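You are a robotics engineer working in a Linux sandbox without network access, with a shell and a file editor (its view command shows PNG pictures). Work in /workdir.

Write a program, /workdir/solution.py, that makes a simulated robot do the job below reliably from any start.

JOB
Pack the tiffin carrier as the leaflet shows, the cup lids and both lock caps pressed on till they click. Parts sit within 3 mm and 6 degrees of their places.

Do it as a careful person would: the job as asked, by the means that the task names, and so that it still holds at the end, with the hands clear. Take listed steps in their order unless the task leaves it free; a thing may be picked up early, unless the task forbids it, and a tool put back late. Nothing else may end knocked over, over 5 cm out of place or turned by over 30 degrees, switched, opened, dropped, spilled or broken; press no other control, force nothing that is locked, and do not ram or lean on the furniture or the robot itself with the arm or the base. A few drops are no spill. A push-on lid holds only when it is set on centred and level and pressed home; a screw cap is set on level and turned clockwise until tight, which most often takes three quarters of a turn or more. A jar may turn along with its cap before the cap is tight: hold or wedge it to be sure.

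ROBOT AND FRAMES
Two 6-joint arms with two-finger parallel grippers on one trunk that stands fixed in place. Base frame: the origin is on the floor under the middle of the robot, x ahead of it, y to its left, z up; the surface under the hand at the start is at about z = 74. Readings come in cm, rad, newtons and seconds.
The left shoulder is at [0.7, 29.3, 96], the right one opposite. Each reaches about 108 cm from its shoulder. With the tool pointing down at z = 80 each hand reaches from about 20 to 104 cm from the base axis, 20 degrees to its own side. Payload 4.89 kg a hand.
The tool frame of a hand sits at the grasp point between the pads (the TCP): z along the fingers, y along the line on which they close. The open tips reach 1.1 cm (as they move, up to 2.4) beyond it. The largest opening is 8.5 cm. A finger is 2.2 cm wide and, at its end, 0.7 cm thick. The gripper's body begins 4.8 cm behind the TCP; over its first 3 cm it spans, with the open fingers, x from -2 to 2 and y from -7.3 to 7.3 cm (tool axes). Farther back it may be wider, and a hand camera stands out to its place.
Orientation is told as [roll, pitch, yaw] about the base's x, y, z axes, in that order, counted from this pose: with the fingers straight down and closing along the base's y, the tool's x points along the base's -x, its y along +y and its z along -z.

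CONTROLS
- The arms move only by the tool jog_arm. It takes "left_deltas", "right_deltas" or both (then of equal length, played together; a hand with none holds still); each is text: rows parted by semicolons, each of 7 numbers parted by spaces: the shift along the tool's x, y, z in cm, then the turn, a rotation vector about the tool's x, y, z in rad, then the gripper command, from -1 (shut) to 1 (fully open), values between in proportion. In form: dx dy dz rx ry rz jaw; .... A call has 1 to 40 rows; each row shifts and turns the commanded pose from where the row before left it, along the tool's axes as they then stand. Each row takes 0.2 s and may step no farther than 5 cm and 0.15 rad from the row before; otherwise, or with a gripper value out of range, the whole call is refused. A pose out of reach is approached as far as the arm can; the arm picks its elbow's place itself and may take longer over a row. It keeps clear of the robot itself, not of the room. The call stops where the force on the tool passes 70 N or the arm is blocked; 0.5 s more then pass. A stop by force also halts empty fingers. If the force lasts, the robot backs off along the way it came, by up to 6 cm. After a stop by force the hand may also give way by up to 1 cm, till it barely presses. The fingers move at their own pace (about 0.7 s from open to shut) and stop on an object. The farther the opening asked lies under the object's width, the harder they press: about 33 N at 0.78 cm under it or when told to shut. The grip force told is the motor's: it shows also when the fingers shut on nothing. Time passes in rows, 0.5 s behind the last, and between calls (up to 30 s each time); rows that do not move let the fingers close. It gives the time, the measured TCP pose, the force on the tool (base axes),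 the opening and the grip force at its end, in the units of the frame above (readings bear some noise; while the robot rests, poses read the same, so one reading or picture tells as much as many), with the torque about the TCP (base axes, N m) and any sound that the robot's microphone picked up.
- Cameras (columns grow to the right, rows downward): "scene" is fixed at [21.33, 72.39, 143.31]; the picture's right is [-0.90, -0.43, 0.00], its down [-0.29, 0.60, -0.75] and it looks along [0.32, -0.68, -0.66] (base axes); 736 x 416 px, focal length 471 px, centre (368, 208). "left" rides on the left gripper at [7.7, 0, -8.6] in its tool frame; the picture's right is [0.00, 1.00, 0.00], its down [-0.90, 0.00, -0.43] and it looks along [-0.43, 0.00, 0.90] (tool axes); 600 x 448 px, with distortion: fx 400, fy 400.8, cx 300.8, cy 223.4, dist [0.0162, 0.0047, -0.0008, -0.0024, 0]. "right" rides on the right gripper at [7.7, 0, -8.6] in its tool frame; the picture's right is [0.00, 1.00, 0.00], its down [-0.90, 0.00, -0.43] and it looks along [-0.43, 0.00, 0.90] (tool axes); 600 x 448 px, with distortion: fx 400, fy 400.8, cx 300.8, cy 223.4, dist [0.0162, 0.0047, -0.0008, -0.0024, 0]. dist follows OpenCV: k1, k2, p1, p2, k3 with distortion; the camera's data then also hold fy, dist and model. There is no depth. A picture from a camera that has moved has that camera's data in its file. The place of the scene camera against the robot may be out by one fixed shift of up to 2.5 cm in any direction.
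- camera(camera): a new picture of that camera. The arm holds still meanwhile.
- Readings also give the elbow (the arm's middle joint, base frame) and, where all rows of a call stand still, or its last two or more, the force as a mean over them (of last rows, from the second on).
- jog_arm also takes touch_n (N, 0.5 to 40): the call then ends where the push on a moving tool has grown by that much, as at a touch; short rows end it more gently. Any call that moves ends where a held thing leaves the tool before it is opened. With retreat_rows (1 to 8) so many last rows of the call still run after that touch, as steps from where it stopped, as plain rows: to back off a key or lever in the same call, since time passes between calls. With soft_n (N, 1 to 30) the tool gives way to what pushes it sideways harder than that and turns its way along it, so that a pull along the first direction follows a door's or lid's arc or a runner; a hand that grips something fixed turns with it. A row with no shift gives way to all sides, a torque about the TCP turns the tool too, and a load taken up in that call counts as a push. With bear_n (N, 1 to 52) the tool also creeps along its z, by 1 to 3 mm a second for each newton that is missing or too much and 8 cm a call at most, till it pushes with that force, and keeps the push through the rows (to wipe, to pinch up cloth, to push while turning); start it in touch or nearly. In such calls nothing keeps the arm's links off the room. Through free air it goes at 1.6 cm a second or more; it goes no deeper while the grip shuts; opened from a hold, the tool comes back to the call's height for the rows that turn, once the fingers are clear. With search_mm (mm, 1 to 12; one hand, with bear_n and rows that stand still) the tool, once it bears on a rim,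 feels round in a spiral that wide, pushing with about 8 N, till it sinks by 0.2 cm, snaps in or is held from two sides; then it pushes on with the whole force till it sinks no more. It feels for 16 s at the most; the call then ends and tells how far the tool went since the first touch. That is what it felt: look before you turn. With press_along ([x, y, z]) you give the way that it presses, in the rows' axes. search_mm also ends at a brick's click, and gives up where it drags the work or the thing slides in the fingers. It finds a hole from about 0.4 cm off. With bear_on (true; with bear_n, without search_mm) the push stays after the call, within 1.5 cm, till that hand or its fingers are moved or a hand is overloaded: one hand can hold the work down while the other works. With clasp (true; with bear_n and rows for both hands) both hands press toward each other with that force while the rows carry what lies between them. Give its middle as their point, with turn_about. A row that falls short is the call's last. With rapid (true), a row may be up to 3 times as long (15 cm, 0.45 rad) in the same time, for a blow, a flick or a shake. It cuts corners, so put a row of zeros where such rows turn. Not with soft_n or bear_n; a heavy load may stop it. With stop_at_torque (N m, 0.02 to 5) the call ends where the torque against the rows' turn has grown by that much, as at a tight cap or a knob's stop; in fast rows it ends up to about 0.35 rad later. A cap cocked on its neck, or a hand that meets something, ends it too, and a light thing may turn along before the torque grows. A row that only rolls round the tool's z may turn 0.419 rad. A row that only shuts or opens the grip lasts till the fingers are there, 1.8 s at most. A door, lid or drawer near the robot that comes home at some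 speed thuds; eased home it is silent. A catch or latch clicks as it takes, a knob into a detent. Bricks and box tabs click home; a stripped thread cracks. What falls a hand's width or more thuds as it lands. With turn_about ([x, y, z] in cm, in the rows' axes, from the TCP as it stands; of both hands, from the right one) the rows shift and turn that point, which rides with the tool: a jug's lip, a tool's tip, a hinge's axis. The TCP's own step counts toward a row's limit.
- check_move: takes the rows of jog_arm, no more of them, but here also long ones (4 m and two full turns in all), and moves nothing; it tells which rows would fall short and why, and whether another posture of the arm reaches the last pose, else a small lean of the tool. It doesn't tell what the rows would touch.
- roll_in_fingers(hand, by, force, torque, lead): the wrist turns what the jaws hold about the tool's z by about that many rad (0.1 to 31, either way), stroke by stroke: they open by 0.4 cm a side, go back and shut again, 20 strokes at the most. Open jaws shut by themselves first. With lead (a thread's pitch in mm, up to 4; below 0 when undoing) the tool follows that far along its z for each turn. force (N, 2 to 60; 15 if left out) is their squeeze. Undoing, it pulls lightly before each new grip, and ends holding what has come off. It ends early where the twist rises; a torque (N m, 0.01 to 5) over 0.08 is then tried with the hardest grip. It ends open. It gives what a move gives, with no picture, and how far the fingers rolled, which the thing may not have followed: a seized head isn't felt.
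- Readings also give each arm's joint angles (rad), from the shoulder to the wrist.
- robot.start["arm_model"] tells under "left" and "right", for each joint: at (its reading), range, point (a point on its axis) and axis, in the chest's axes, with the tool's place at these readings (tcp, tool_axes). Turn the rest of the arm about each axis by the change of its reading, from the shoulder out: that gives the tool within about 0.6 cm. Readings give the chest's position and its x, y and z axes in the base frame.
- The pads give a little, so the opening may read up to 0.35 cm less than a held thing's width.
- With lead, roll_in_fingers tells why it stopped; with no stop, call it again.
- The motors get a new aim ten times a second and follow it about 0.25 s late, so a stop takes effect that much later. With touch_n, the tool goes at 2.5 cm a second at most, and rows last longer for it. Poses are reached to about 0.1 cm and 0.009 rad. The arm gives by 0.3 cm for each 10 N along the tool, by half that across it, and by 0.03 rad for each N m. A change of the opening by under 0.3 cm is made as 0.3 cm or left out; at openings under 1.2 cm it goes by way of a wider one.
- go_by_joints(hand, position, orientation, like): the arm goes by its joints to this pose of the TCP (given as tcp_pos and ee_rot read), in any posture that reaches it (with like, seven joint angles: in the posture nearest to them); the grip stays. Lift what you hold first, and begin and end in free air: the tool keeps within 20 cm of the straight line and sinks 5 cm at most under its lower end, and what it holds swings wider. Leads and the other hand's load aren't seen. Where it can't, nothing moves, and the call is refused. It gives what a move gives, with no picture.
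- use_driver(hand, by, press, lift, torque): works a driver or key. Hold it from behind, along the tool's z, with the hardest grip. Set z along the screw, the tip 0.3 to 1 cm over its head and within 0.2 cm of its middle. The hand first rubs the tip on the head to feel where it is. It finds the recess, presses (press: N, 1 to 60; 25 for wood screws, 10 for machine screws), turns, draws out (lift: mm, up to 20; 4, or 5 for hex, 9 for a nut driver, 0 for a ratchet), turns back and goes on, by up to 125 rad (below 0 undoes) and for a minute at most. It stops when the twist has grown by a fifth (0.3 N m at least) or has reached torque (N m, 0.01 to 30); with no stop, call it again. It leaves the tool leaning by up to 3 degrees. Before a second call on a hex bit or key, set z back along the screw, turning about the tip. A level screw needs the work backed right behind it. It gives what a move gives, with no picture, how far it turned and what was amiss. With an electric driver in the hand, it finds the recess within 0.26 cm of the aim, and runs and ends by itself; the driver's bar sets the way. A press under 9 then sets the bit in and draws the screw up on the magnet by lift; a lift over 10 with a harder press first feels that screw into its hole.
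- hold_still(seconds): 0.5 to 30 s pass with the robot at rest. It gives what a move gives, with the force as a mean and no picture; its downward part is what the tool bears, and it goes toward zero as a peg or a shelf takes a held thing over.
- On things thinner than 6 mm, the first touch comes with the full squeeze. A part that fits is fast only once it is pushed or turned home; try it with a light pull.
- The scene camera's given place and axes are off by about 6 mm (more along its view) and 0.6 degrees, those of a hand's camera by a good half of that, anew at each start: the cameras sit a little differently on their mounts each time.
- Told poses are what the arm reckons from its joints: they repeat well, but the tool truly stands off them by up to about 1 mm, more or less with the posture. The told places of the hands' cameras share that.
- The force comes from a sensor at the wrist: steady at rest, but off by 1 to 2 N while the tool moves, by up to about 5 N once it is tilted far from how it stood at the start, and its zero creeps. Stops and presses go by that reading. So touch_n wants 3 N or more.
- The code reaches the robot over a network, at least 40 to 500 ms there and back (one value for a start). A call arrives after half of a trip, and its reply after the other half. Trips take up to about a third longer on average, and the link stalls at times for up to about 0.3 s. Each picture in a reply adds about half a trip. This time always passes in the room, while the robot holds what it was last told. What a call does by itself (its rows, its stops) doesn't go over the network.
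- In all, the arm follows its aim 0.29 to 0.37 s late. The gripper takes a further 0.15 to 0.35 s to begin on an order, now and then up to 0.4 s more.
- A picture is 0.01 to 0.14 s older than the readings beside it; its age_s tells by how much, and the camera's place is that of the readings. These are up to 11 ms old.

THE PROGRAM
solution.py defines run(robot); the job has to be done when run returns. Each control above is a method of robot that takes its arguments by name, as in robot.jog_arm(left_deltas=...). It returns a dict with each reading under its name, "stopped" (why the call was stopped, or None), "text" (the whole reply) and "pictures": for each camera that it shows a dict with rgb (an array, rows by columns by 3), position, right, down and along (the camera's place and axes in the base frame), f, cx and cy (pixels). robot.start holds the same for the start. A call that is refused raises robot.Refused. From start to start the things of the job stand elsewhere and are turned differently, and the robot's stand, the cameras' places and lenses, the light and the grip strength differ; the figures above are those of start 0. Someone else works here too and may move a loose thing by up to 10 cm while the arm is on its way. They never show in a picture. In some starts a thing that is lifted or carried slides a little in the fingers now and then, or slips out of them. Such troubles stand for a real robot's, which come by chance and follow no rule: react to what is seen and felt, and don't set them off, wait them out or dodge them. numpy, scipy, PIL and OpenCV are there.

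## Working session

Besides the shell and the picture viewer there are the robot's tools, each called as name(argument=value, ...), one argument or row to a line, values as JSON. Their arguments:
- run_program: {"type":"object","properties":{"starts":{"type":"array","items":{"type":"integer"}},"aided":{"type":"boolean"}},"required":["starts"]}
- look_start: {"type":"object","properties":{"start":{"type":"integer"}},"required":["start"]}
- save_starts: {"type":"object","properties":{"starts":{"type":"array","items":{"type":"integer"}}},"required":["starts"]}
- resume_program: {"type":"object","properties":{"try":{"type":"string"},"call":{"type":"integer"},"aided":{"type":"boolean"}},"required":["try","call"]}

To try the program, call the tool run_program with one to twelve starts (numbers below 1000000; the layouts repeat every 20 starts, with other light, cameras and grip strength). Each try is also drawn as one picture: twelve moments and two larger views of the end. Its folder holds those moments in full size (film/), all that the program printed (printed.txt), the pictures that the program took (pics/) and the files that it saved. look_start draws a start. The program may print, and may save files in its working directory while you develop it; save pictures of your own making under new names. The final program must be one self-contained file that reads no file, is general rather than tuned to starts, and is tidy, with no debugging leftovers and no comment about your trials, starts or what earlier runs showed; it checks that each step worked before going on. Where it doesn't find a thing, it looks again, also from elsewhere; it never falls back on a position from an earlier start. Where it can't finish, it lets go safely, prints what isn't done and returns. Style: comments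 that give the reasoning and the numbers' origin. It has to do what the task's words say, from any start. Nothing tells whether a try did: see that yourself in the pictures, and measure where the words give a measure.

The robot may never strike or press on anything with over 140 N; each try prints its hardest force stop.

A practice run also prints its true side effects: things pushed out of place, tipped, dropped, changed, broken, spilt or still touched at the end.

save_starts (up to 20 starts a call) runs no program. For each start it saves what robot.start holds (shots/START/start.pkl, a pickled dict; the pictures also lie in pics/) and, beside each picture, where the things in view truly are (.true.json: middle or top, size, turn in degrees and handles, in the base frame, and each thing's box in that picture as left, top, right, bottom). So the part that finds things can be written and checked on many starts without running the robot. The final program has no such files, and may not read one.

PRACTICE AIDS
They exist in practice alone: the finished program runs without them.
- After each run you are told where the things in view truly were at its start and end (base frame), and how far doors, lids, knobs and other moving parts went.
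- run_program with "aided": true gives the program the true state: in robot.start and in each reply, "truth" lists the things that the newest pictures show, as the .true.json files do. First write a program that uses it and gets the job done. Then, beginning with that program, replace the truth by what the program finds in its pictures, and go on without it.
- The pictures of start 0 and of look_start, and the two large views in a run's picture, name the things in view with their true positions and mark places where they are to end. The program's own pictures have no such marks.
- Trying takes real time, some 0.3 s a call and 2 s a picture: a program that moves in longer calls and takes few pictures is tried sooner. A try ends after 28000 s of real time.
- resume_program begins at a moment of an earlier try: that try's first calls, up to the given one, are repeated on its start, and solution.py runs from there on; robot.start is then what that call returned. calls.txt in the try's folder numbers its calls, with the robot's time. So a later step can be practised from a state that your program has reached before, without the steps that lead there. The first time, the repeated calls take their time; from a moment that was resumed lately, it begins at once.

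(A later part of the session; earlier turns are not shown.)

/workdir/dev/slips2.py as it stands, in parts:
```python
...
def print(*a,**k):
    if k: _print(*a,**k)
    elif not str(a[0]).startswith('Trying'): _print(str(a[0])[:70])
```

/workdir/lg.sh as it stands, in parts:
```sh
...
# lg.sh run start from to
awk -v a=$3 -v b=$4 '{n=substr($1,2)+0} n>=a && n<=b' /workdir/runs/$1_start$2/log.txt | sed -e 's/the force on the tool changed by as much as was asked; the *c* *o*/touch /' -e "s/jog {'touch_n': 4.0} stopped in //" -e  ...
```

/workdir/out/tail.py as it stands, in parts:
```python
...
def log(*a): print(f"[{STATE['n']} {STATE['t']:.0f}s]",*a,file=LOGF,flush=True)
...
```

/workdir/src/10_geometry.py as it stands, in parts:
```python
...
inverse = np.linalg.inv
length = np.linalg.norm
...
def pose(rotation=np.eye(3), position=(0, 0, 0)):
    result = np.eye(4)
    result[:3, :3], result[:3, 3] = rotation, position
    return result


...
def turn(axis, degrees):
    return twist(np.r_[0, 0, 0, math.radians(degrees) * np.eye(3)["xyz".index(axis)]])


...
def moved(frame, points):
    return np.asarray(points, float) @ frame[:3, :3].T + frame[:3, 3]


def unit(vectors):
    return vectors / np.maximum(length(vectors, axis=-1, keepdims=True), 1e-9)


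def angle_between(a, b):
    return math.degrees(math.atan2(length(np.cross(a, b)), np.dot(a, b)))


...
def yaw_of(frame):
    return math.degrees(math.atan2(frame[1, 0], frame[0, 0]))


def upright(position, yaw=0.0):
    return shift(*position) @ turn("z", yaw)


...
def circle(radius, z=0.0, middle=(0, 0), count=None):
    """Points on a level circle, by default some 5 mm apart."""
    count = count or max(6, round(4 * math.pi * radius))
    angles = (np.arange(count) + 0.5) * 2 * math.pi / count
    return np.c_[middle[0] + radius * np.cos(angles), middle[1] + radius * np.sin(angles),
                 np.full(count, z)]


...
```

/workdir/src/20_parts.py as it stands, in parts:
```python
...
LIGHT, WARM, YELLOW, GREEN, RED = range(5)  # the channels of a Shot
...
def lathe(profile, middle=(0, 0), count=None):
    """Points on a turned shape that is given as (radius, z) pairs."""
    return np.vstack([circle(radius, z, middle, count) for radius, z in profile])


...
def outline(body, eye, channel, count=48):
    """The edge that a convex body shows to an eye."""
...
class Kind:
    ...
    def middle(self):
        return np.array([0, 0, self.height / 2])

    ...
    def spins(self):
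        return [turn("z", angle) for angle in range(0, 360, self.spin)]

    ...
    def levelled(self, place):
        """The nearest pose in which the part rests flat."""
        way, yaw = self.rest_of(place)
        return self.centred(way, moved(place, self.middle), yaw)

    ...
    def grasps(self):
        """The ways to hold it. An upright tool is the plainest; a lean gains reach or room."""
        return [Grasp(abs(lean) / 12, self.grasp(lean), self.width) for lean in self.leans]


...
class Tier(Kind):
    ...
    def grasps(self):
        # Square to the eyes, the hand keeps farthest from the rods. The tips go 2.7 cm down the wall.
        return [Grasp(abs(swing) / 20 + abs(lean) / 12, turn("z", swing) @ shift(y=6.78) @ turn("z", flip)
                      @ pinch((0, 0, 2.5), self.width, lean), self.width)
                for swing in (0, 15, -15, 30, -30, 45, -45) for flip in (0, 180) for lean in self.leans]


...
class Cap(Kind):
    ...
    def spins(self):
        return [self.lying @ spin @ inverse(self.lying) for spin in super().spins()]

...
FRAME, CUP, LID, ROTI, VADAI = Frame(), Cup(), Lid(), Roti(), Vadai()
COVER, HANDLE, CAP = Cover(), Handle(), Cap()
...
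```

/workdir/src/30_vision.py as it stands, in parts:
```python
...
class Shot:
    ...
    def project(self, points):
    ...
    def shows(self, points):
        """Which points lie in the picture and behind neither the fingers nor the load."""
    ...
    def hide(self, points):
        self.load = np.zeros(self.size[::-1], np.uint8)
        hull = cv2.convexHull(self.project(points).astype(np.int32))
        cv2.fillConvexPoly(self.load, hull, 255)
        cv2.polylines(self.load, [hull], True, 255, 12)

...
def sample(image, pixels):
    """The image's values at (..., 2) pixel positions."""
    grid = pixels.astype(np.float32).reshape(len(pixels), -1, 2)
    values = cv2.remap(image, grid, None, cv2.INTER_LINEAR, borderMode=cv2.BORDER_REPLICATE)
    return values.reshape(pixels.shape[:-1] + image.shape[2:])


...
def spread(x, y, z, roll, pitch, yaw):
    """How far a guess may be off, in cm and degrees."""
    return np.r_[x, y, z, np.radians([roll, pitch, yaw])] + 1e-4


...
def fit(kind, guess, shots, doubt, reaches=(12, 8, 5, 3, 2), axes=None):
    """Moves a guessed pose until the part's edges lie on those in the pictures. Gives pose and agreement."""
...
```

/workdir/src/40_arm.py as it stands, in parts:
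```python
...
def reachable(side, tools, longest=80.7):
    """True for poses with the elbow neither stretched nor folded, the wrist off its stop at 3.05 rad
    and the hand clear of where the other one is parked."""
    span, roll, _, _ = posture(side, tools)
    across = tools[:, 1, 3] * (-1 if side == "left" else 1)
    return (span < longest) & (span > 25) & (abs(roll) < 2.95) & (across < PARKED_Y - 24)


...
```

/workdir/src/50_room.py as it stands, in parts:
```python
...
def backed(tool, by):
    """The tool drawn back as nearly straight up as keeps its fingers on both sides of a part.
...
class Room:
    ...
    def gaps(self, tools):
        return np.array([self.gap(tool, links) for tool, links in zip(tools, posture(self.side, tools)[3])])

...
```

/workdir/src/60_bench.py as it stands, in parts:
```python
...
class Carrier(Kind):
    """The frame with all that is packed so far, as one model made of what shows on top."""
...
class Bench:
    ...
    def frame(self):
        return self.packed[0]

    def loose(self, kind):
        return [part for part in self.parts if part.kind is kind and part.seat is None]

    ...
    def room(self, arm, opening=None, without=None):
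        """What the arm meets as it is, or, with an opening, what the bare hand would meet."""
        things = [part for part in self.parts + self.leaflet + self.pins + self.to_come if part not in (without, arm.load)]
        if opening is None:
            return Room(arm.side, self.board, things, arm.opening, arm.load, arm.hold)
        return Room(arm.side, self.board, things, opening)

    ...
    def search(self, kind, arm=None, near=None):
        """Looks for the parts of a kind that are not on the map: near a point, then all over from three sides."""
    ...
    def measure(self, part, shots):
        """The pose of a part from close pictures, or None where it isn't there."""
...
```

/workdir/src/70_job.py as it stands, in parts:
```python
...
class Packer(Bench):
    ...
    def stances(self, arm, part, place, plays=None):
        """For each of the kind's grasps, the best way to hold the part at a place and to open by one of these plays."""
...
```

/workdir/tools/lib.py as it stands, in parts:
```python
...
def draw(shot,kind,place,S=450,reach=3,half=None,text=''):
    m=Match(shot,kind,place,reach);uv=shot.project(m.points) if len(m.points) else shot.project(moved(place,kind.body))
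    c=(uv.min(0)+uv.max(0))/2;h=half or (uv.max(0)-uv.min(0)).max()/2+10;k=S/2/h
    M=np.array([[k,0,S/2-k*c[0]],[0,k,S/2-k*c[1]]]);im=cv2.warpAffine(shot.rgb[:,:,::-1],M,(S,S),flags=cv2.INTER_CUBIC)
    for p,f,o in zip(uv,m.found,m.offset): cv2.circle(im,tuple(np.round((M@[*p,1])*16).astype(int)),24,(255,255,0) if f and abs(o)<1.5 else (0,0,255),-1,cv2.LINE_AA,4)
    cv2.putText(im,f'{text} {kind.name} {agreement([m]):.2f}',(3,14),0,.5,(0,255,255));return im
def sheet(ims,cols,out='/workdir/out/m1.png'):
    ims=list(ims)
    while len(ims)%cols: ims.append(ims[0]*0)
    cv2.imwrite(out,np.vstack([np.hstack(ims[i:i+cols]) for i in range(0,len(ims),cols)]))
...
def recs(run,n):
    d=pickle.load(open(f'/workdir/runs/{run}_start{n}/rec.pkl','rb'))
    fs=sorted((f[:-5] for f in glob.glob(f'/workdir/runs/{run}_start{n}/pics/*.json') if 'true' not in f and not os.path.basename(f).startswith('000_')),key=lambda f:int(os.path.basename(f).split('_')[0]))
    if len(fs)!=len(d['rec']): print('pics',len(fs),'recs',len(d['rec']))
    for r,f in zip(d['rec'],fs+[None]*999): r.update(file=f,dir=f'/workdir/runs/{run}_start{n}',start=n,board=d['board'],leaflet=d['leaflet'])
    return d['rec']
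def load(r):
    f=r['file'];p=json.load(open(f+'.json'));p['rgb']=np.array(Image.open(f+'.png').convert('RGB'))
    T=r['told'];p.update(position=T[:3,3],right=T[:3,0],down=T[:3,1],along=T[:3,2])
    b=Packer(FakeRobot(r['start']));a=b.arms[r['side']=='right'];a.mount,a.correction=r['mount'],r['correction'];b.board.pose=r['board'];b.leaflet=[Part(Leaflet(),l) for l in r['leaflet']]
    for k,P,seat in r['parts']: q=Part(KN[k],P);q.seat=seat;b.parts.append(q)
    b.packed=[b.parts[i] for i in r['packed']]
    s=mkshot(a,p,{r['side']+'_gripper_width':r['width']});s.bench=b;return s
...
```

```bash
cd /workdir; cat > tools/c1.py <<'E'
import re,glob,sys,numpy as np
np.set_printoptions(suppress=True,precision=2,linewidth=200)
rows=[]
for f in sorted(sum([glob.glob(f'runs/{r}_start*/log.txt') for r in sys.argv[1:]],[])):
    cur=None;kind=''
    for l in open(f):
        if 'ATTEMPT' in l: kind=l;cur=None
        if 'lock cap' not in kind: continue
        m=re.search(r'carry (\w+) cost ([\d.]+).*lean (\d+),(\d+) to \[(.*)\]',l)
        if m:
            to=np.array(m[5].split(),float)
            if to[2]>90: cur=dict(f=f[5:17],n=l.split()[0],lean=int(m[4]),to=to,fits=[],stir=0,left=[],sits=None);rows.append(cur)
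            continue
        if cur is None: continue
        m=re.search(r'carrier sc ([\d.]+) n (\d+) d \[(.*?)\] (\S+) err\[(.*?)\].*dyaw (\S+)',l)
        if m: cur['fits'].append((float(m[1]),np.array(m[3].split(),float),float(m[4]),np.array(m[5].split(),float),float(m[6])))
        if "'bear_n': 6" in l: cur['stir']+=1
        if 'sits' in l and cur['sits'] is None: cur['sits']=l.split('sits')[1].strip()
import collections
c=collections.Counter()
for r in rows:
    c[(r['lean']//10*10,min(r['stir'],3))]+=1
    if r['stir']>1 or (r['sits'] or 'T')[0]=='F':
        print(r['f'],r['n'],r['lean'],r['to'][:2],'stir',r['stir'],r['sits'],[ (a[0],a[1][:2],a[2],a[3][:2],a[4]) for a in r['fits'][:1]])
print(sorted(c.items()),len(rows))
E
python3 tools/c1.py 024 025 026 027 028 029 030 031 032 033 034 035 036 037 038 039 041 | sed 's/array//g' | cut -c1-200
```

```text
024_start12/ [616 57 [79.14 -2.01] stir 1 False [-0.31 -0.44  0.12] [(0.65, ([0.13, 0.19]), 1.1, ([0.17, 0.29]), 1.2)]
034_start222 [606 45 [90.12 -8.03] stir 3 True [-0.18  0.08  0.06] [(0.59, ([ 0.36, -0.09]), 0.1, ([ 0.16, -0.21]), 0.4)]
034_start226 [534 45 [80.15 13.1 ] stir 6 True [-0.3  -0.1   0.08] [(0.54, ([0., 0.]), 0.0, ([-0.15,  0.03]), -0.5)]
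034_start227 [550 68 [ 75.22 -11.06] stir 7 None [(0.53, ([0., 0.]), 0.0, ([-0.05, -0.01]), 0.3)]
041_start262 [545 57 [90.24 -8.  ] stir 4 False [ 0.06 -0.52  0.71] [(0.61, ([ 0.13, -0.21]), -0.9, ([ 0.04, -0.32]), -0.6)]
[((20, 0), 11), ((20, 1), 2), ((30, 1), 1), ((40, 0), 44), ((40, 1), 34), ((40, 3), 2), ((50, 0), 12), ((50, 1), 6), ((50, 3), 1), ((60, 0), 7), ((60, 1), 6), ((60, 3), 1)] 127
```

```bash
cd /workdir; export OMP_NUM_THREADS=1 OPENBLAS_NUM_THREADS=1; cat > tools/c2.py <<'E'
exec(open('tools/lib.py').read())
out=[]
for d in sorted(sum([glob.glob(f'runs/{r}_start*') for r in ('034','035','041')],[])):
    run,n=os.path.basename(d).split('_start');n=int(n)
    try: R=recs(run,n)
    except Exception as e: print(d,e);continue
    prev=None
    for r in R:
        if r['load']=='lock cap' and 'hover' in r['where'] and not(prev and prev['load']) and r['file']:
            t=[t for t in r['truth'] if 'frame' in t['name']]
            if t:
                s=load(r);b=s.bench;s.hide(moved(s.tool@r['hold'],CAP.body))
                T=upright(np.array(t[0]['centre'])-(0,0,9.45),t[0]['yaw'])
                if abs(T[:3,0]@b.frame.pose[:3,0])<.7: T=T@turn('z',90)
                cap=moved(s.tool@r['hold'],CAP.middle)
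                tip=lambda P:min((moved(P,(x,0,18.9)) for x in(-8,8)),key=lambda p:length(p-cap))
                s.rgb=None;s.bench=None
                out.append(dict(name=f'{run}_{n}_{r["n"]}',r=r,T=T,cap=cap,lean=angle_between(s.tool[:3,2],(0,0,-1))))
        prev=r
pickle.dump(out,open('out/caphov.pkl','wb'));print(len(out))
E
python3 tools/c2.py; cat > tools/c3.py <<'E'
exec(open('tools/lib.py').read())
D=pickle.load(open('out/caphov.pkl','rb'))
V={'prior':None,'now':spread(.15,.15,0,0,0,.7),'z':spread(.15,.15,.15,0,0,.7),'tight':spread(.03,.03,0,0,0,.15),'tightz':spread(.03,.03,.03,0,0,.15),'t2':spread(.015,.015,.015,0,0,.07),'noyaw':spread(.15,.15,.15,0,0,0)}
res={k:[] for k in V}
for d in D:
    r=d['r'];s=load(r);b=s.bench;s.hide(moved(s.tool@r['hold'],CAP.body));cap=d['cap']
    tip=lambda P:min((moved(P,(x,0,18.9)) for x in(-8,8)),key=lambda p:length(p-cap))
    a=unit((tip(d['T'])-s.eye)*(1,1,0));l=np.cross((0,0,1),a)
    for k,v in V.items():
        P,sc=(b.frame.pose,0) if v is None else fit(Carrier(b.packed),b.frame.pose,[s],v)
        if sc<.58: P=b.frame.pose
        e=tip(P)-tip(d['T']);res[k].append((e@a,e@l,e[2],sc,d['lean']))
for k in V:
    x=np.array(res[k]);print(k,'mean',x[:,:4].mean(0),'sd',x[:,:3].std(0),'p90',np.percentile(length(x[:,:2],axis=1),[50,90,100]))
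E
python3 tools/c3.py
```

```text
68
prior mean [ 0.02 -0.02  0.09  0.  ] sd [0.12 0.13 0.08] p90 [0.14 0.28 0.37]
now mean [-0.02 -0.02  0.09  0.6 ] sd [0.15 0.13 0.08] p90 [0.16 0.31 0.54]
z mean [-0.04 -0.02  0.08  0.62] sd [0.15 0.13 0.09] p90 [0.15 0.34 0.46]
tight mean [ 0.01 -0.02  0.09  0.56] sd [0.12 0.13 0.08] p90 [0.14 0.27 0.37]
tightz mean [ 0.01 -0.02  0.09  0.59] sd [0.12 0.13 0.08] p90 [0.14 0.27 0.37]
t2 mean [ 0.02 -0.02  0.09  0.56] sd [0.12 0.13 0.08] p90 [0.14 0.27 0.37]
noyaw mean [-0.02 -0.02  0.09  0.62] sd [0.13 0.13 0.09] p90 [0.16 0.29 0.36]
```

```bash
cd /workdir; export OMP_NUM_THREADS=1 OPENBLAS_NUM_THREADS=1; cat > tools/c4.py <<'E'
exec(open('tools/lib.py').read())
D=pickle.load(open('out/caphov.pkl','rb'));ims=[]
for d in D[:66]:
    r=d['r'];s=load(r);b=s.bench;s.hide(moved(s.tool@r['hold'],CAP.body));cap=d['cap']
    x=min((-8,8),key=lambda x:length(moved(b.frame.pose,(x,0,18.9))-cap))
    P,sc=fit(Carrier(b.packed),b.frame.pose,[s],spread(.15,.15,0,0,0,.7))
    if sc<.58: P=b.frame.pose
    c=s.project(moved(b.frame.pose,[(x,0,18.2)]))[0];S=160;k=S/64
    M=np.array([[k,0,S/2-k*c[0]],[0,k,S/2-k*c[1]]]);im=cv2.warpAffine(s.rgb[:,:,::-1],M,(S,S),flags=cv2.INTER_CUBIC)
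    im=np.clip(im*(110/im.mean()),0,255).astype(np.uint8)
    for Q,col in((b.frame.pose,(0,0,255)),(P,(0,255,0))):
        for p in s.project(moved(Q,[(x,0,18.9),(x,0,17.5)])): cv2.circle(im,tuple(np.round((M@[*p,1])*16).astype(int)),28,col,-1,cv2.LINE_AA,4)
    cv2.putText(im,d['name'][4:]+' %.0f'%d['lean'],(2,12),0,.42,(0,255,255));ims.append(im)
sheet(ims,11)
E
python3 tools/c4.py
```

```text
(no output)
```

View /workdir/out/m1.png

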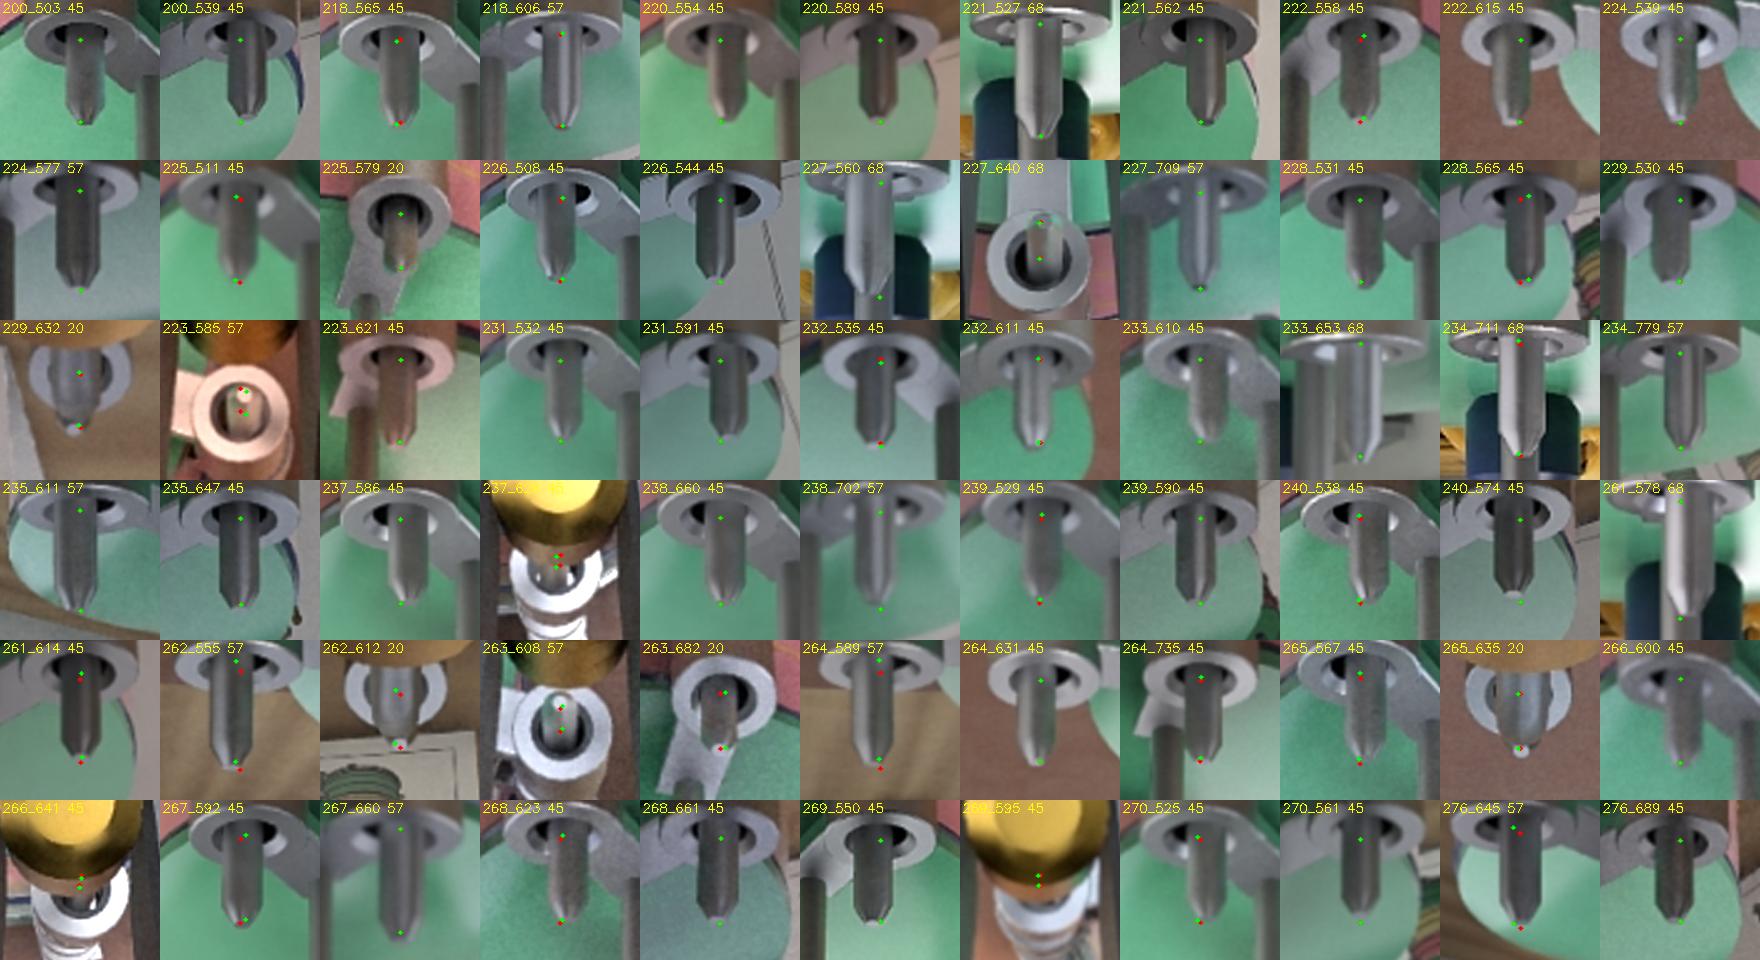

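```bash
cd /workdir; export OMP_NUM_THREADS=1 OPENBLAS_NUM_THREADS=1; cat > tools/c5.py <<'E'
exec(open('tools/lib.py').read())
D=pickle.load(open('out/caphov.pkl','rb'));ims=[]
TIP=lathe([(0.3,-1.3),(0.3,-0.36),(0.12,0)],count=32)
def find_tip(shot,tip):
    """returns shift"""
    ray=unit(tip-shot.eye);right=unit(np.cross(ray,(0,0,1)));up=np.cross(right,ray)
    e=outline(TIP+tip,shot.eye,LIGHT,40);e=e[e[:,2]>tip[2]-1.0]
    n=unit(np.cross(e[:,3:6],ray))
    sh=np.array([a*right+b*up for a in np.arange(-.3,.31,.02) for b in np.arange(-.24,.25,.02)])
    P=sh[:,None]+e[:,:3]
    img=np.dstack([shot.channels[c] for c in (LIGHT,WARM,GREEN)])
    a,b=(sample(img,shot.project((P+s*n).reshape(-1,3)).reshape(len(sh),-1,2)) for s in(-.035,.035))
    st=np.tanh(length(a-b,axis=2)/3)*shot.shows(e[:,:3])
    sc=st.mean(1);k=np.argmax(sc-0.5*length(sh,axis=1)**2)
    return sh[k],sc[k],e,right,up,np.median(sc)
o=[]
for d in D[:66]:
    r=d['r'];s=load(r);b=s.bench;s.hide(moved(s.tool@r['hold'],CAP.body));cap=d['cap']
    tip=min((moved(b.frame.pose,(x,0,18.9)) for x in(-8,8)),key=lambda p:length(p-cap))
    sh,sc,e,ri,up,med=find_tip(s,tip);o.append((sh@ri,sh@up,sc,med))
    c=s.project([tip-(0,0,.6)])[0];S=160;k=S/56
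    M=np.array([[k,0,S/2-k*c[0]],[0,k,S/2-k*c[1]]]);im=cv2.warpAffine(s.rgb[:,:,::-1],M,(S,S),flags=cv2.INTER_CUBIC)
    im=np.clip(im*(110/im.mean()),0,255).astype(np.uint8)
    for p in s.project(e[:,:3]+sh): cv2.circle(im,tuple(np.round((M@[*p,1])*16).astype(int)),16,(0,0,255),-1,cv2.LINE_AA,4)
    cv2.putText(im,d['name'][4:]+' %.2f %.2f'%(sc,med),(2,12),0,.42,(0,255,255));ims.append(im)
sheet(ims,11);o=np.array(o);print(o.mean(0),o.std(0))
E
python3 tools/c5.py
```

```text
[ 0.   -0.03  0.82  0.36] [0.08 0.07 0.2  0.1 ]
```

View /workdir/out/m1.png

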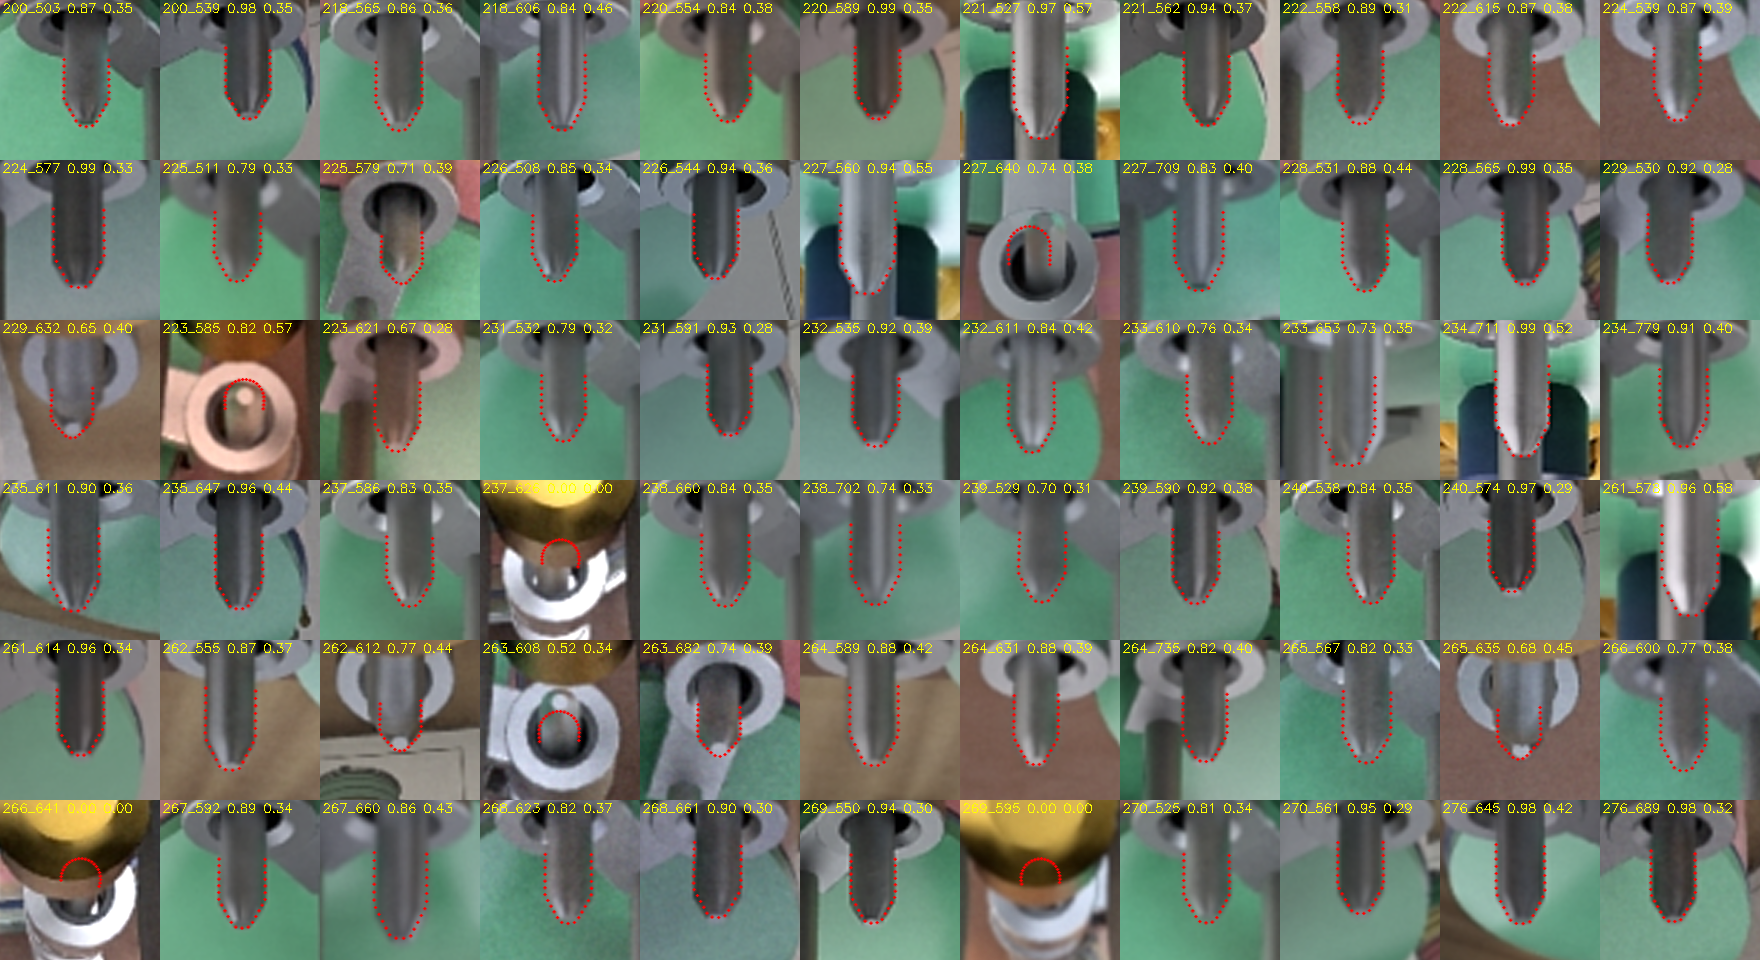

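```bash
cd /workdir; export OMP_NUM_THREADS=1 OPENBLAS_NUM_THREADS=1; cat > /tmp/a.py <<'E'
exec(open('tools/lib.py').read())
R=recs('041',262);r=[r for r in R if r['n']==655][0];s=load(r);b=s.bench
cap=[p for p in b.loose(CAP) if p.middle[2]>90][0];print(cap.pose, moved(inverse(b.frame.pose),cap.middle))
for arm in b.arms:
    st=b.stances(arm,cap,cap.pose);print(arm.side,[(i,round(x.cost,1)) for i,x in enumerate(st) if x.cost<99])
arm=b.arms[1]
for gi,g in enumerate(CAP.grasps()[:14]):
    best=(-9,None)
    for sp in CAP.spins():
        t=cap.pose@sp@g.tool
        if t[2,2]>-.25 or not reachable('right',np.array([t,backed(t,5)])).all(): continue
        gp=b.room(arm,g.width+.5,cap).gaps(t[None])[0];best=max(best,(round(gp,2),round(yaw_of(t))))
    print(gi,best,end='; ')
E
python3 /tmp/a.py; echo; for n in 263 264 265 266 267 268 276 277; do echo == $n; grep "  ! attempt" runs/041_start$n/log.txt | cut -c1-100; done
```

```text
[[-0.13 -0.08 -0.99 89.47]
 [-0.01  1.   -0.08 -9.59]
 [ 0.99  0.   -0.13 93.64]
 [ 0.    0.    0.    1.  ]] [-6.7   0.21 18.52]
left []
right [(12, np.float64(3.0)), (13, np.float64(3.0))]
0 (np.float64(-0.14), -124); 1 (np.float64(-0.14), 56); 2 (np.float64(-0.14), -121); 3 (np.float64(-0.14), 59); 4 (np.float64(-0.12), -111); 5 (np.float64(-0.12), 69); 6 (np.float64(-0.18), -114); 7 (np.float64(-0.18), 66); 8 (-9, None); 9 (-9, None); 10 (np.float64(-0.19), -68); 11 (np.float64(-0.0), -27); 12 (np.float64(0.35), 155); 13 (np.float64(0.35), 155); 
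== 263
[564 1538s]   ! attempt the handle slipped out of the fingers
[657 1784s]   ! attempt the lock cap was not where it was expected
== 264
[198 554s]   ! attempt the cream tier is no longer under the hand
[239 630s]   ! attempt the cream tier was not where it was expected
[611 1483s]   ! attempt the lock cap was not where it was expected
[653 1588s]   ! attempt the lock cap did not click
[677 1653s]   ! attempt no hand can bring the lock cap to its place
[685 1711s]   ! attempt no hand can bring the lock cap to its place
== 265
[502 1346s]   ! attempt the cover slipped out of the fingers
[615 1656s]   ! attempt the lock cap was not where it was expected
== 266
[241 646s]   ! attempt the roti parcel does not sit right
[265 716s]   ! attempt the left arm was stopped: it fell short
== 267
[265 795s]   ! attempt the roti parcel does not sit right
== 268
[139 422s]   ! attempt the cup lid is no longer under the hand
[155 462s]   ! attempt the cup lid was not where it was expected
[295 882s]   ! attempt the roti parcel slipped out of the fingers
[322 960s]   ! attempt the roti parcel does not sit right
== 276
[472 1229s]   ! attempt the vadai does not sit right
== 277
[242 679s]   ! attempt the roti parcel does not sit right
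[272 754s]   ! attempt the roti parcel does not sit right
[299 814s]   ! attempt the roti parcel does not sit right
```

```bash
cd /workdir; export OMP_NUM_THREADS=1 OPENBLAS_NUM_THREADS=1; cat tools/v4.py; python3 tools/v4.py 041 | cut -c1-200; python3 tools/fe.py 041 | cut -c1-200
```

```text
# first roti before / after the second is put in (outward offsets against the cream tier)
import sys,glob,pickle,os,numpy as np,math,re
for run in sys.argv[1:]:
  for d in sorted(glob.glob(f'/workdir/runs/{run}_start*')):
    R=pickle.load(open(d+'/rec.pkl','rb'))['rec'];seq=[]
    for r in R:
        g=lambda n:[t for t in r['truth'] if n in t['name']]
        H=g('cream')
        if not H or abs(H[0]['centre'][2]-83.6)>.3: continue
        a=math.radians(H[0]['yaw']);Rm=np.array([[math.cos(a),-math.sin(a)],[math.sin(a),math.cos(a)]])
        P=sorted(round(float((Rm.T@(np.array(t['centre'][:2])-H[0]['centre'][:2]))[1]),2) for t in g('roti') if abs(t['centre'][2]-83.1)<.3)
        if P and (not seq or seq[-1]!=P): seq.append(P)
    L=open(d+'/log.txt').read();L=L[L.find('ATTEMPT roti'):L.find('ATTEMPT pink')];c=re.findall(r'carry.*put [\d.]+/([\d.]+) lean (\d+),(\d+)',L)
    two=[s for s in seq if len(s)==2];one=[s for s in seq if len(s)==1]
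    if one and two:
        f=one[0][0];e=two[-1];a=e[int(f>0)];b=e[int(f<0)];print(os.path.basename(d)[:3],d.split('start')[1],f'first {abs(f):.2f}->{abs(a):.2f} ({abs(a)-abs(f):+.2f}) second {abs(b):.2f}','open',c[-1][0],'lean',c[-1][1],c[-1][2])
041 261 first 2.50->2.60 (+0.10) second 2.40 open 4.65 lean 0 0
041 262 first 2.53->2.57 (+0.04) second 2.38 open 4.65 lean 0 0
041 263 first 2.43->2.43 (+0.00) second 2.57 open 4.65 lean 0 0
041 264 first 2.47->2.57 (+0.10) second 2.55 open 4.65 lean 0 0
041 265 first 2.50->2.50 (+0.00) second 2.40 open 4.65 lean 17 0
041 266 first 2.50->2.50 (+0.00) second 2.50 open 4.65 lean 0 0
041 267 first 2.40->2.40 (+0.00) second 2.60 open 4.65 lean 0 0
041 268 first 2.50->2.50 (+0.00) second 2.50 open 4.65 lean 0 0
041 269 first 2.60->2.60 (+0.00) second 2.60 open 4.65 lean 16 0
041 270 first 2.40->2.50 (+0.10) second 2.50 open 4.65 lean 0 0
041 276 first 2.60->2.80 (+0.20) second 2.40 open 4.65 lean 0 0
041 277 first 2.50->2.50 (+0.00) second 2.60 open 4.65 lean 0 0
dhal 24 frame mean 0.13 [0.18 0.2  0.21 0.22 0.23 0.28] host mean 0.08 [0.11 0.12 0.13 0.14 0.15 0.19] []
roti 24 frame mean 0.15 [0.24 0.24 0.24 0.25 0.3  0.34] host mean 0.12 [0.15 0.16 0.16 0.2  0.2  0.33] ['041/276', '041/277']
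vadai 48 frame mean 0.11 [0.2  0.2  0.21 0.21 0.21 0.24] host mean 0.13 [0.21 0.21 0.21 0.21 0.23 0.27] []
green 12 frame mean 0.10 [0.1  0.14 0.14 0.14 0.14 0.14] host mean 0.10 [0.1  0.14 0.14 0.14 0.14 0.14] []
cream 12 frame mean 0.12 [0.1  0.14 0.14 0.14 0.2  0.2 ] host mean 0.12 [0.1  0.14 0.14 0.14 0.2  0.2 ] []
pink 12 frame mean 0.06 [0.1  0.1  0.1  0.1  0.1  0.14] host mean 0.06 [0.1  0.1  0.1  0.1  0.1  0.14] []
cover 12 frame mean 0.07 [0.1  0.1  0.1  0.1  0.14 0.2 ] host mean 0.07 [0.1  0.1  0.1  0.1  0.14 0.2 ] []
handle 12 frame mean 0.09 [0.1  0.14 0.14 0.14 0.14 0.14] host mean 0.09 [0.1  0.14 0.14 0.14 0.14 0.14] []
```

```bash
cd /workdir; for n in 276 277 266 267; do echo == $n; awk '/ATTEMPT roti/{f=1} /ATTEMPT pink/{f=0} f' runs/041_start$n/log.txt | grep -v "find_carrier" | sed -e 's/the force on the tool changed by as much as was asked; the *c* *o*/touch /' -e "s/jog {'touch_n': 4.0} stopped in //" -e 's/ hand)//' -e 's/  */ /g' -e 's/\[ /[/g' -e 's/ \]/]/g' -e 's/roti parcel/roti/' | grep -v " carrier \| picked " | cut -c1-150; done
```

```text
== 276
[244 687s] ATTEMPT roti [0. -2.5 6.5]
[248 696s] measure roti [66.85 20.14 76.62] sc 0.89 tilt 0 err[0.05 0.04 0.02] tilt 0/0 dyaw -0.2
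[248 696s] carry left cost 5.8 g1.5 pick 0.2/5.35 put 4.1/4.65 lean 18,18 to [87.06 5.49 82.4]
[258 725s] hold [-0.01 0.02 0.01][0.2 0. 0.6] sc 0.69 was err[0.02 0.07 0.08] tilt 0/0 dyaw -0.2 now err[0.04 0.06 0.07] tilt 0/0 dyaw -0.8
[267 748s] measure roti [87.01 5.41 83.12] sc 0.86 tilt 0 err[0.01 0.01 0.02] tilt 0/0 dyaw -0.2
[267 748s] sits True [-0.12 0.08 0.04]
[267 748s] ATTEMPT roti [0. 2.5 6.5]
[271 757s] measure roti [75.75 24.04 76.62] sc 0.90 tilt 0 err[0.05 0.04 0.02] tilt 0/0 dyaw 0.3
[271 757s] carry left cost 3.6 g0.0 pick 0.6/5.35 put 3.1/4.65 lean 0,0 to [82.03 5.45 82.42]
[280 781s] hold [-0.01 0.03 -0.04][0. 0. 0.4] sc 0.70 was err[-0.01 0.04 -0.03] tilt 0/0 dyaw -0.3 now err[0.02 0.02 0.] tilt 0/0 dyaw -0.7
[289 802s] measure roti [82.13 5.42 83.1] sc 0.88 tilt 0 err[0.13 0.02 0.] tilt 0/0 dyaw 0.0
[289 802s] sits True [-0.11 -0.01 -0.03]
[289 802s] ATTEMPT roti [0. -2.5 6.5]
[293 811s] measure roti [87.25 5.4 83.14] sc 0.85 tilt 0 err[0.05 0. 0.04] tilt 0/0 dyaw 0.1
[293 811s] sits True [-0.13 -0.14 0.01]
== 277
[219 620s] ATTEMPT roti [0. -2.5 6.5]
[223 628s] measure roti [71.94 28.38 76.54] sc 0.92 tilt 0 err[-0.06 -0.02 -0.06] tilt 0/0 dyaw 0.4
[223 628s] carry left cost 2.1 g0.5 pick 0.6/5.35 put 1.0/4.65 lean 6,6 to [83.33 9.92 82.35]
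[233 660s] hold [-0.02 -0.01 0.][-0.1 0. 0.6] sc 0.53 was err[0. -0.05 -0.07] tilt 0/0 dyaw 0.1 now err[0.02 -0.04 -0.08] tilt 0/0 dyaw -0.5
[242 679s] measure roti [83.44 9.94 83.04] sc 0.89 tilt 6 err[0.04 0.04 -0.06] tilt 6/0 dyaw -0.5
[242 679s] sits False [0.02 -0.15 0.03]
[242 679s] ! attempt the roti does not sit right
[242 679s] ATTEMPT roti [0. -2.5 6.5]
[250 694s] measure roti [83.46 9.95 82.99] sc 0.88 tilt 6 err[0.06 0.05 -0.11] tilt 6/0 dyaw -0.5
[250 694s] sits False [0.03 -0.16 0.01]
[250 694s] carry left cost 12.7 g3.0 pick 5.5/4.85 put 4.2/4.45 lean 15,12 to [83.33 9.92 82.33]
[261 733s] hold [-0.07 -0.03 0.29][0.1 -0. -0.5] sc 0.65 was err[-0.07 0.11 -0.02] tilt 1/7 dyaw -0.2 now err[-0.04 0.12 -0.32] tilt 1/7 dyaw 0.4
[263 735s] hold [-0.01 -0.01 0.01][0. 0. -0.2] sc 0.68 was err[-0.13 0.03 -0.38] tilt 0/6 dyaw 0.1 now err[-0.11 0.04 -0.38] tilt 0/6 dyaw 0.4
[272 754s] measure roti [83.25 9.7 83.04] sc 0.77 tilt 0 err[-0.05 0. -0.06] tilt 0/0 dyaw -1.1
[272 754s] sits False [-0.23 0.12 0.04]
[272 754s] ! attempt the roti does not sit right
[272 754s] ATTEMPT roti [0. -2.5 6.5]
[280 770s] measure roti [83.29 9.7 83.02] sc 0.84 tilt 0 err[-0.01 -0. -0.08] tilt 0/0 dyaw -0.1
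[280 770s] sits False [-0.22 0.07 0.02]
[280 770s] carry left cost 4.7 g0.5 pick 3.2/5.35 put 1.0/4.65 lean 6,6 to [83.4 9.92 82.35]
[290 795s] hold [-0.04 -0.03 0.07][-0. -0. 0.3] sc 0.72 was err[-0.01 -0.06 -0.16] tilt 0/0 dyaw -0.3 now err[0.02 -0.02 -0.23] tilt 0/0 dyaw -0.5
[299 814s] measure roti [83.52 9.85 82.99] sc 0.92 tilt 6 err[0.12 0.05 -0.11] tilt 6/0 dyaw -0.4
[299 814s] sits False [-0.06 -0.14 0.01]
[299 814s] ! attempt the roti does not sit right
[299 814s] ATTEMPT roti [0. -2.5 6.5]
[307 829s] measure roti [83.49 9.85 83.01] sc 0.88 tilt 6 err[0.09 0.05 -0.09] tilt 6/0 dyaw -0.4
[307 829s] sits False [-0.06 -0.13 0.03]
[307 829s] carry left cost 12.5 g3.0 pick 5.3/4.85 put 4.2/4.45 lean 15,12 to [83.39 9.91 82.33]
[318 868s] hold [-0.11 -0.03 0.03][1.4 -3.9 -1.1] sc 0.77 was err[-0.1 -0.04 -0.15] tilt 0/6 dyaw -0.4 now err[-0.06 0.05 -0.2] tilt 4/6 dyaw 1.0
[320 870s] hold [0.01 0.01 -0.02][0.2 0. -0.6] sc 0.78 was err[-0.07 0.04 -0.18] tilt 0/4 dyaw 1.2 now err[-0.08 0.04 -0.16] tilt 0/4 dyaw 1.8
[329 889s] measure roti [83.27 9.76 83.07] sc 0.77 tilt 0 err[-0.03 -0.04 -0.03] tilt 0/0 dyaw -0.7
[329 889s] sits True [-0.17 0.1 0.06]
[329 889s] ATTEMPT roti [0. 2.5 6.5]
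[333 898s] measure roti [64.75 28.35 76.55] sc 0.93 tilt 0 err[-0.05 -0.05 -0.05] tilt 0/0 dyaw 0.2
[333 898s] carry left cost 3.3 g0.0 pick 0.6/5.35 put 2.7/4.65 lean 0,0 to [78.4 9.93 82.36]
[342 924s] hold [-0.02 -0.01 -0.03][0. -0. 1.] sc 0.55 was err[0.03 -0.03 -0.06] tilt 0/0 dyaw -0.1 now err[0.02 -0.04 -0.04] tilt 0/0 dyaw -1.1
[351 942s] measure roti [78.43 9.97 82.99] sc 0.87 tilt 0 err[0.03 -0.03 -0.11] tilt 0/0 dyaw 0.3
[351 942s] sits True [-0.02 -0.08 -0.06]
[351 942s] ATTEMPT roti [0. -2.5 6.5]
[355 949s] measure roti [83.47 9.8 83.08] sc 0.86 tilt 0 err[-0.03 -0. -0.02] tilt 0/0 dyaw -0.2
[355 949s] sits True [-0.15 -0.09 -0.]
== 266
[218 586s] ATTEMPT roti [0. -2.5 6.5]
[222 595s] measure roti [70.8 24.05 76.61] sc 0.95 tilt 0 err[0.1 0.05 0.01] tilt 0/0 dyaw -0.1
[222 595s] carry left cost 2.3 g0.5 pick 0.5/5.35 put 1.2/4.65 lean 6,6 to [82.15 5.5 82.48]
[232 627s] hold [-0.04 -0.02 0.06][-0. -0. 0.1] sc 0.69 was err[0.08 0.02 0.09] tilt 0/1 dyaw 0.1 now err[0.09 0.06 0.03] tilt 0/1 dyaw 0.0
[241 646s] measure roti [82.19 5.42 83.15] sc 0.91 tilt 6 err[0.19 0.12 0.05] tilt 6/0 dyaw 0.1
[241 646s] sits False [-0.13 -0.08 -0.02]
[241 646s] ! attempt the roti does not sit right
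[241 646s] ATTEMPT roti [0. -2.5 6.5]
[249 661s] measure roti [82.21 5.42 83.13] sc 0.90 tilt 6 err[0.21 0.12 0.03] tilt 6/0 dyaw 0.2
[249 661s] sits False [-0.13 -0.08 -0.03]
[249 661s] carry left cost 13.1 g3.0 pick 5.7/4.85 put 4.4/4.45 lean 14,12 to [82.13 5.51 82.51]
[258 692s] unload
[258 692s] put_down
[260 700s] hold [-0.04 -0.02 0.13][-0. -0. 0.1] sc 0.65 was err[0.13 -0.08 0.14] tilt 6/2 dyaw -0.5 now err[0.12 -0.08 0.01] tilt 6/2 dyaw -0.5
[262 709s] row 36 (left: touch None tcp [81.99, 6.74, 86.15] F [0.2, -0.3, 0.9] w 4.04
[262 709s] left 0.32
[265 716s] ! carry the left arm was stopped: it fell short
[265 716s] ! attempt the left arm was stopped: it fell short
[265 716s] ATTEMPT roti [0. -2.5 6.5]
[273 730s] measure roti [82.18 5.32 83.17] sc 0.90 tilt 0 err[0.08 0.02 0.07] tilt 0/0 dyaw -0.2
[273 730s] sits True [-0.2 -0.05 0.01]
[273 730s] ATTEMPT roti [0. 2.5 6.5]
[277 738s] measure roti [63.61 24.03 76.65] sc 0.92 tilt 0 err[0.11 0.03 0.05] tilt 0/0 dyaw -0.2
[277 738s] carry left cost 3.0 g0.0 pick 0.6/5.35 put 2.5/4.65 lean 0,0 to [77.13 5.5 82.5]
[286 761s] hold [-0.01 0.03 0.02][0. -0. 0.1] sc 0.72 was err[0.07 0.01 0.06] tilt 0/0 dyaw -0.2 now err[0.1 0. 0.04] tilt 0/0 dyaw -0.3
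[295 780s] measure roti [77.21 5.55 83.1] sc 0.89 tilt 0 err[0.11 -0.05 0.] tilt 0/0 dyaw 0.4
[295 780s] sits True [0.01 -0.07 -0.09]
[295 780s] ATTEMPT roti [0. -2.5 6.5]
[299 787s] measure roti [82.17 5.31 83.14] sc 0.89 tilt 0 err[0.07 0.01 0.04] tilt 0/0 dyaw -0.1
[299 787s] sits True [-0.23 -0.02 -0.04]
== 267
[243 734s] ATTEMPT roti [0. -2.5 6.5]
[247 745s] measure roti [66.85 16.74 76.61] sc 0.89 tilt 0 err[0.05 -0.06 0.01] tilt 0/0 dyaw -0.1
[247 745s] carry left cost 2.0 g0.5 pick 0.3/5.35 put 1.2/4.65 lean 6,6 to [77.66 -3.91 82.45]
[256 773s] hold [-0.05 -0.03 0.14][0. -0. -0.3] sc 0.77 was err[0.05 0.08 0.05] tilt 0/0 dyaw -0.9 now err[0.08 0.11 -0.1] tilt 0/0 dyaw -0.6
[265 795s] measure roti [77.71 -3.97 83.] sc 0.85 tilt 9 err[0.21 0.03 -0.1] tilt 9/0 dyaw 0.1
[265 795s] sits False [-0.1 -0.07 -0.06]
[265 795s] ! attempt the roti does not sit right
[265 795s] ATTEMPT roti [0. -2.5 6.5]
[270 814s] measure roti [77.42 -4. 83.15] sc 0.78 tilt 0 err[-0.08 -0. 0.05] tilt 0/0 dyaw 0.0
[270 814s] sits True [-0.16 0.06 0.04]
[270 814s] ATTEMPT roti [0. 2.5 6.5]
[278 834s] measure roti [55.57 15.66 76.61] sc 0.89 tilt 0 err[-0.13 -0.04 0.01] tilt 0/0 dyaw 0.4
[278 834s] carry right cost 2.6 g0.0 pick 0.0/5.35 put 2.6/4.65 lean 0,0 to [72.52 -3.91 82.43]
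[287 859s] hold [-0.01 -0.05 0.11][-0. -0. -0.1] sc 0.73 was err[-0.1 0.07 0.] tilt 0/0 dyaw 0.5 now err[-0.05 0.08 -0.11] tilt 0/0 dyaw 0.6
[296 881s] measure roti [72.52 -3.89 83.07] sc 0.90 tilt 0 err[-0.08 0.01 -0.03] tilt 0/0 dyaw -0.2
[296 881s] sits True [0.01 -0.04 -0.06]
[296 881s] ATTEMPT roti [0. -2.5 6.5]
[300 890s] measure roti [77.42 -3.99 83.1] sc 0.87 tilt 0 err[-0.08 0.01 0.] tilt 0/0 dyaw 0.5
[300 890s] sits True [-0.14 0.07 -0.06]
```

```bash
cd /workdir; export OMP_NUM_THREADS=1 OPENBLAS_NUM_THREADS=1; cat > /tmp/a.py <<'E'
exec(open('tools/lib.py').read())
ims=[]
for n,c in((277,242),(267,265),(266,241)):
    R=recs('041',n);i=[r['n'] for r in R].index(c);S=[load(r) for r in R[i-1:i+1]];b=S[1].bench
    for s in S: s.arm=S[1].arm
    p=min(b.loose(ROTI),key=lambda p:-p.middle[2])
    t=[t for t in R[i]['truth'] if 'roti' in t['name'] and t['centre'][2]>80];print(t)
    a=b.measure(p,S);f=fit(ROTI,ROTI.levelled(a),S,spread(1,1,1,0,0,10),(5,3,2))[0]
    print(moved(a,ROTI.middle),a[2,:3],moved(f,ROTI.middle))
    for P in(a,f):
        for s in S: ims.append(draw(s,ROTI,P,text=str(n)))
sheet(ims,4)
E
python3 /tmp/a.py
```

```text
[{'name': 'roti parcel', 'centre': [83.4, 9.9, 83.1], 'size': [8.4, 4.0, 3.2], 'yaw': 91.0, 'tilt': 0, 'foot_top_z': [81.5, 84.7]}]
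[83.44  9.94 83.04] [ 0.03 -0.09  1.  ] [83.37  9.91 83.09]
[{'name': 'roti parcel', 'centre': [77.5, -4.0, 83.1], 'size': [8.4, 4.0, 3.2], 'yaw': -91.0, 'tilt': 0, 'foot_top_z': [81.5, 84.7]}]
[77.71 -3.97 83.  ] [ 0.04 -0.14  0.99] [77.62 -4.01 83.04]
[{'name': 'roti parcel', 'centre': [82.0, 5.3, 83.1], 'size': [8.4, 4.0, 3.2], 'yaw': 89.0, 'tilt': 0, 'foot_top_z': [81.5, 84.7]}]
[82.19  5.42 83.15] [ 0.02 -0.1   0.99] [82.11  5.39 83.2 ]
```

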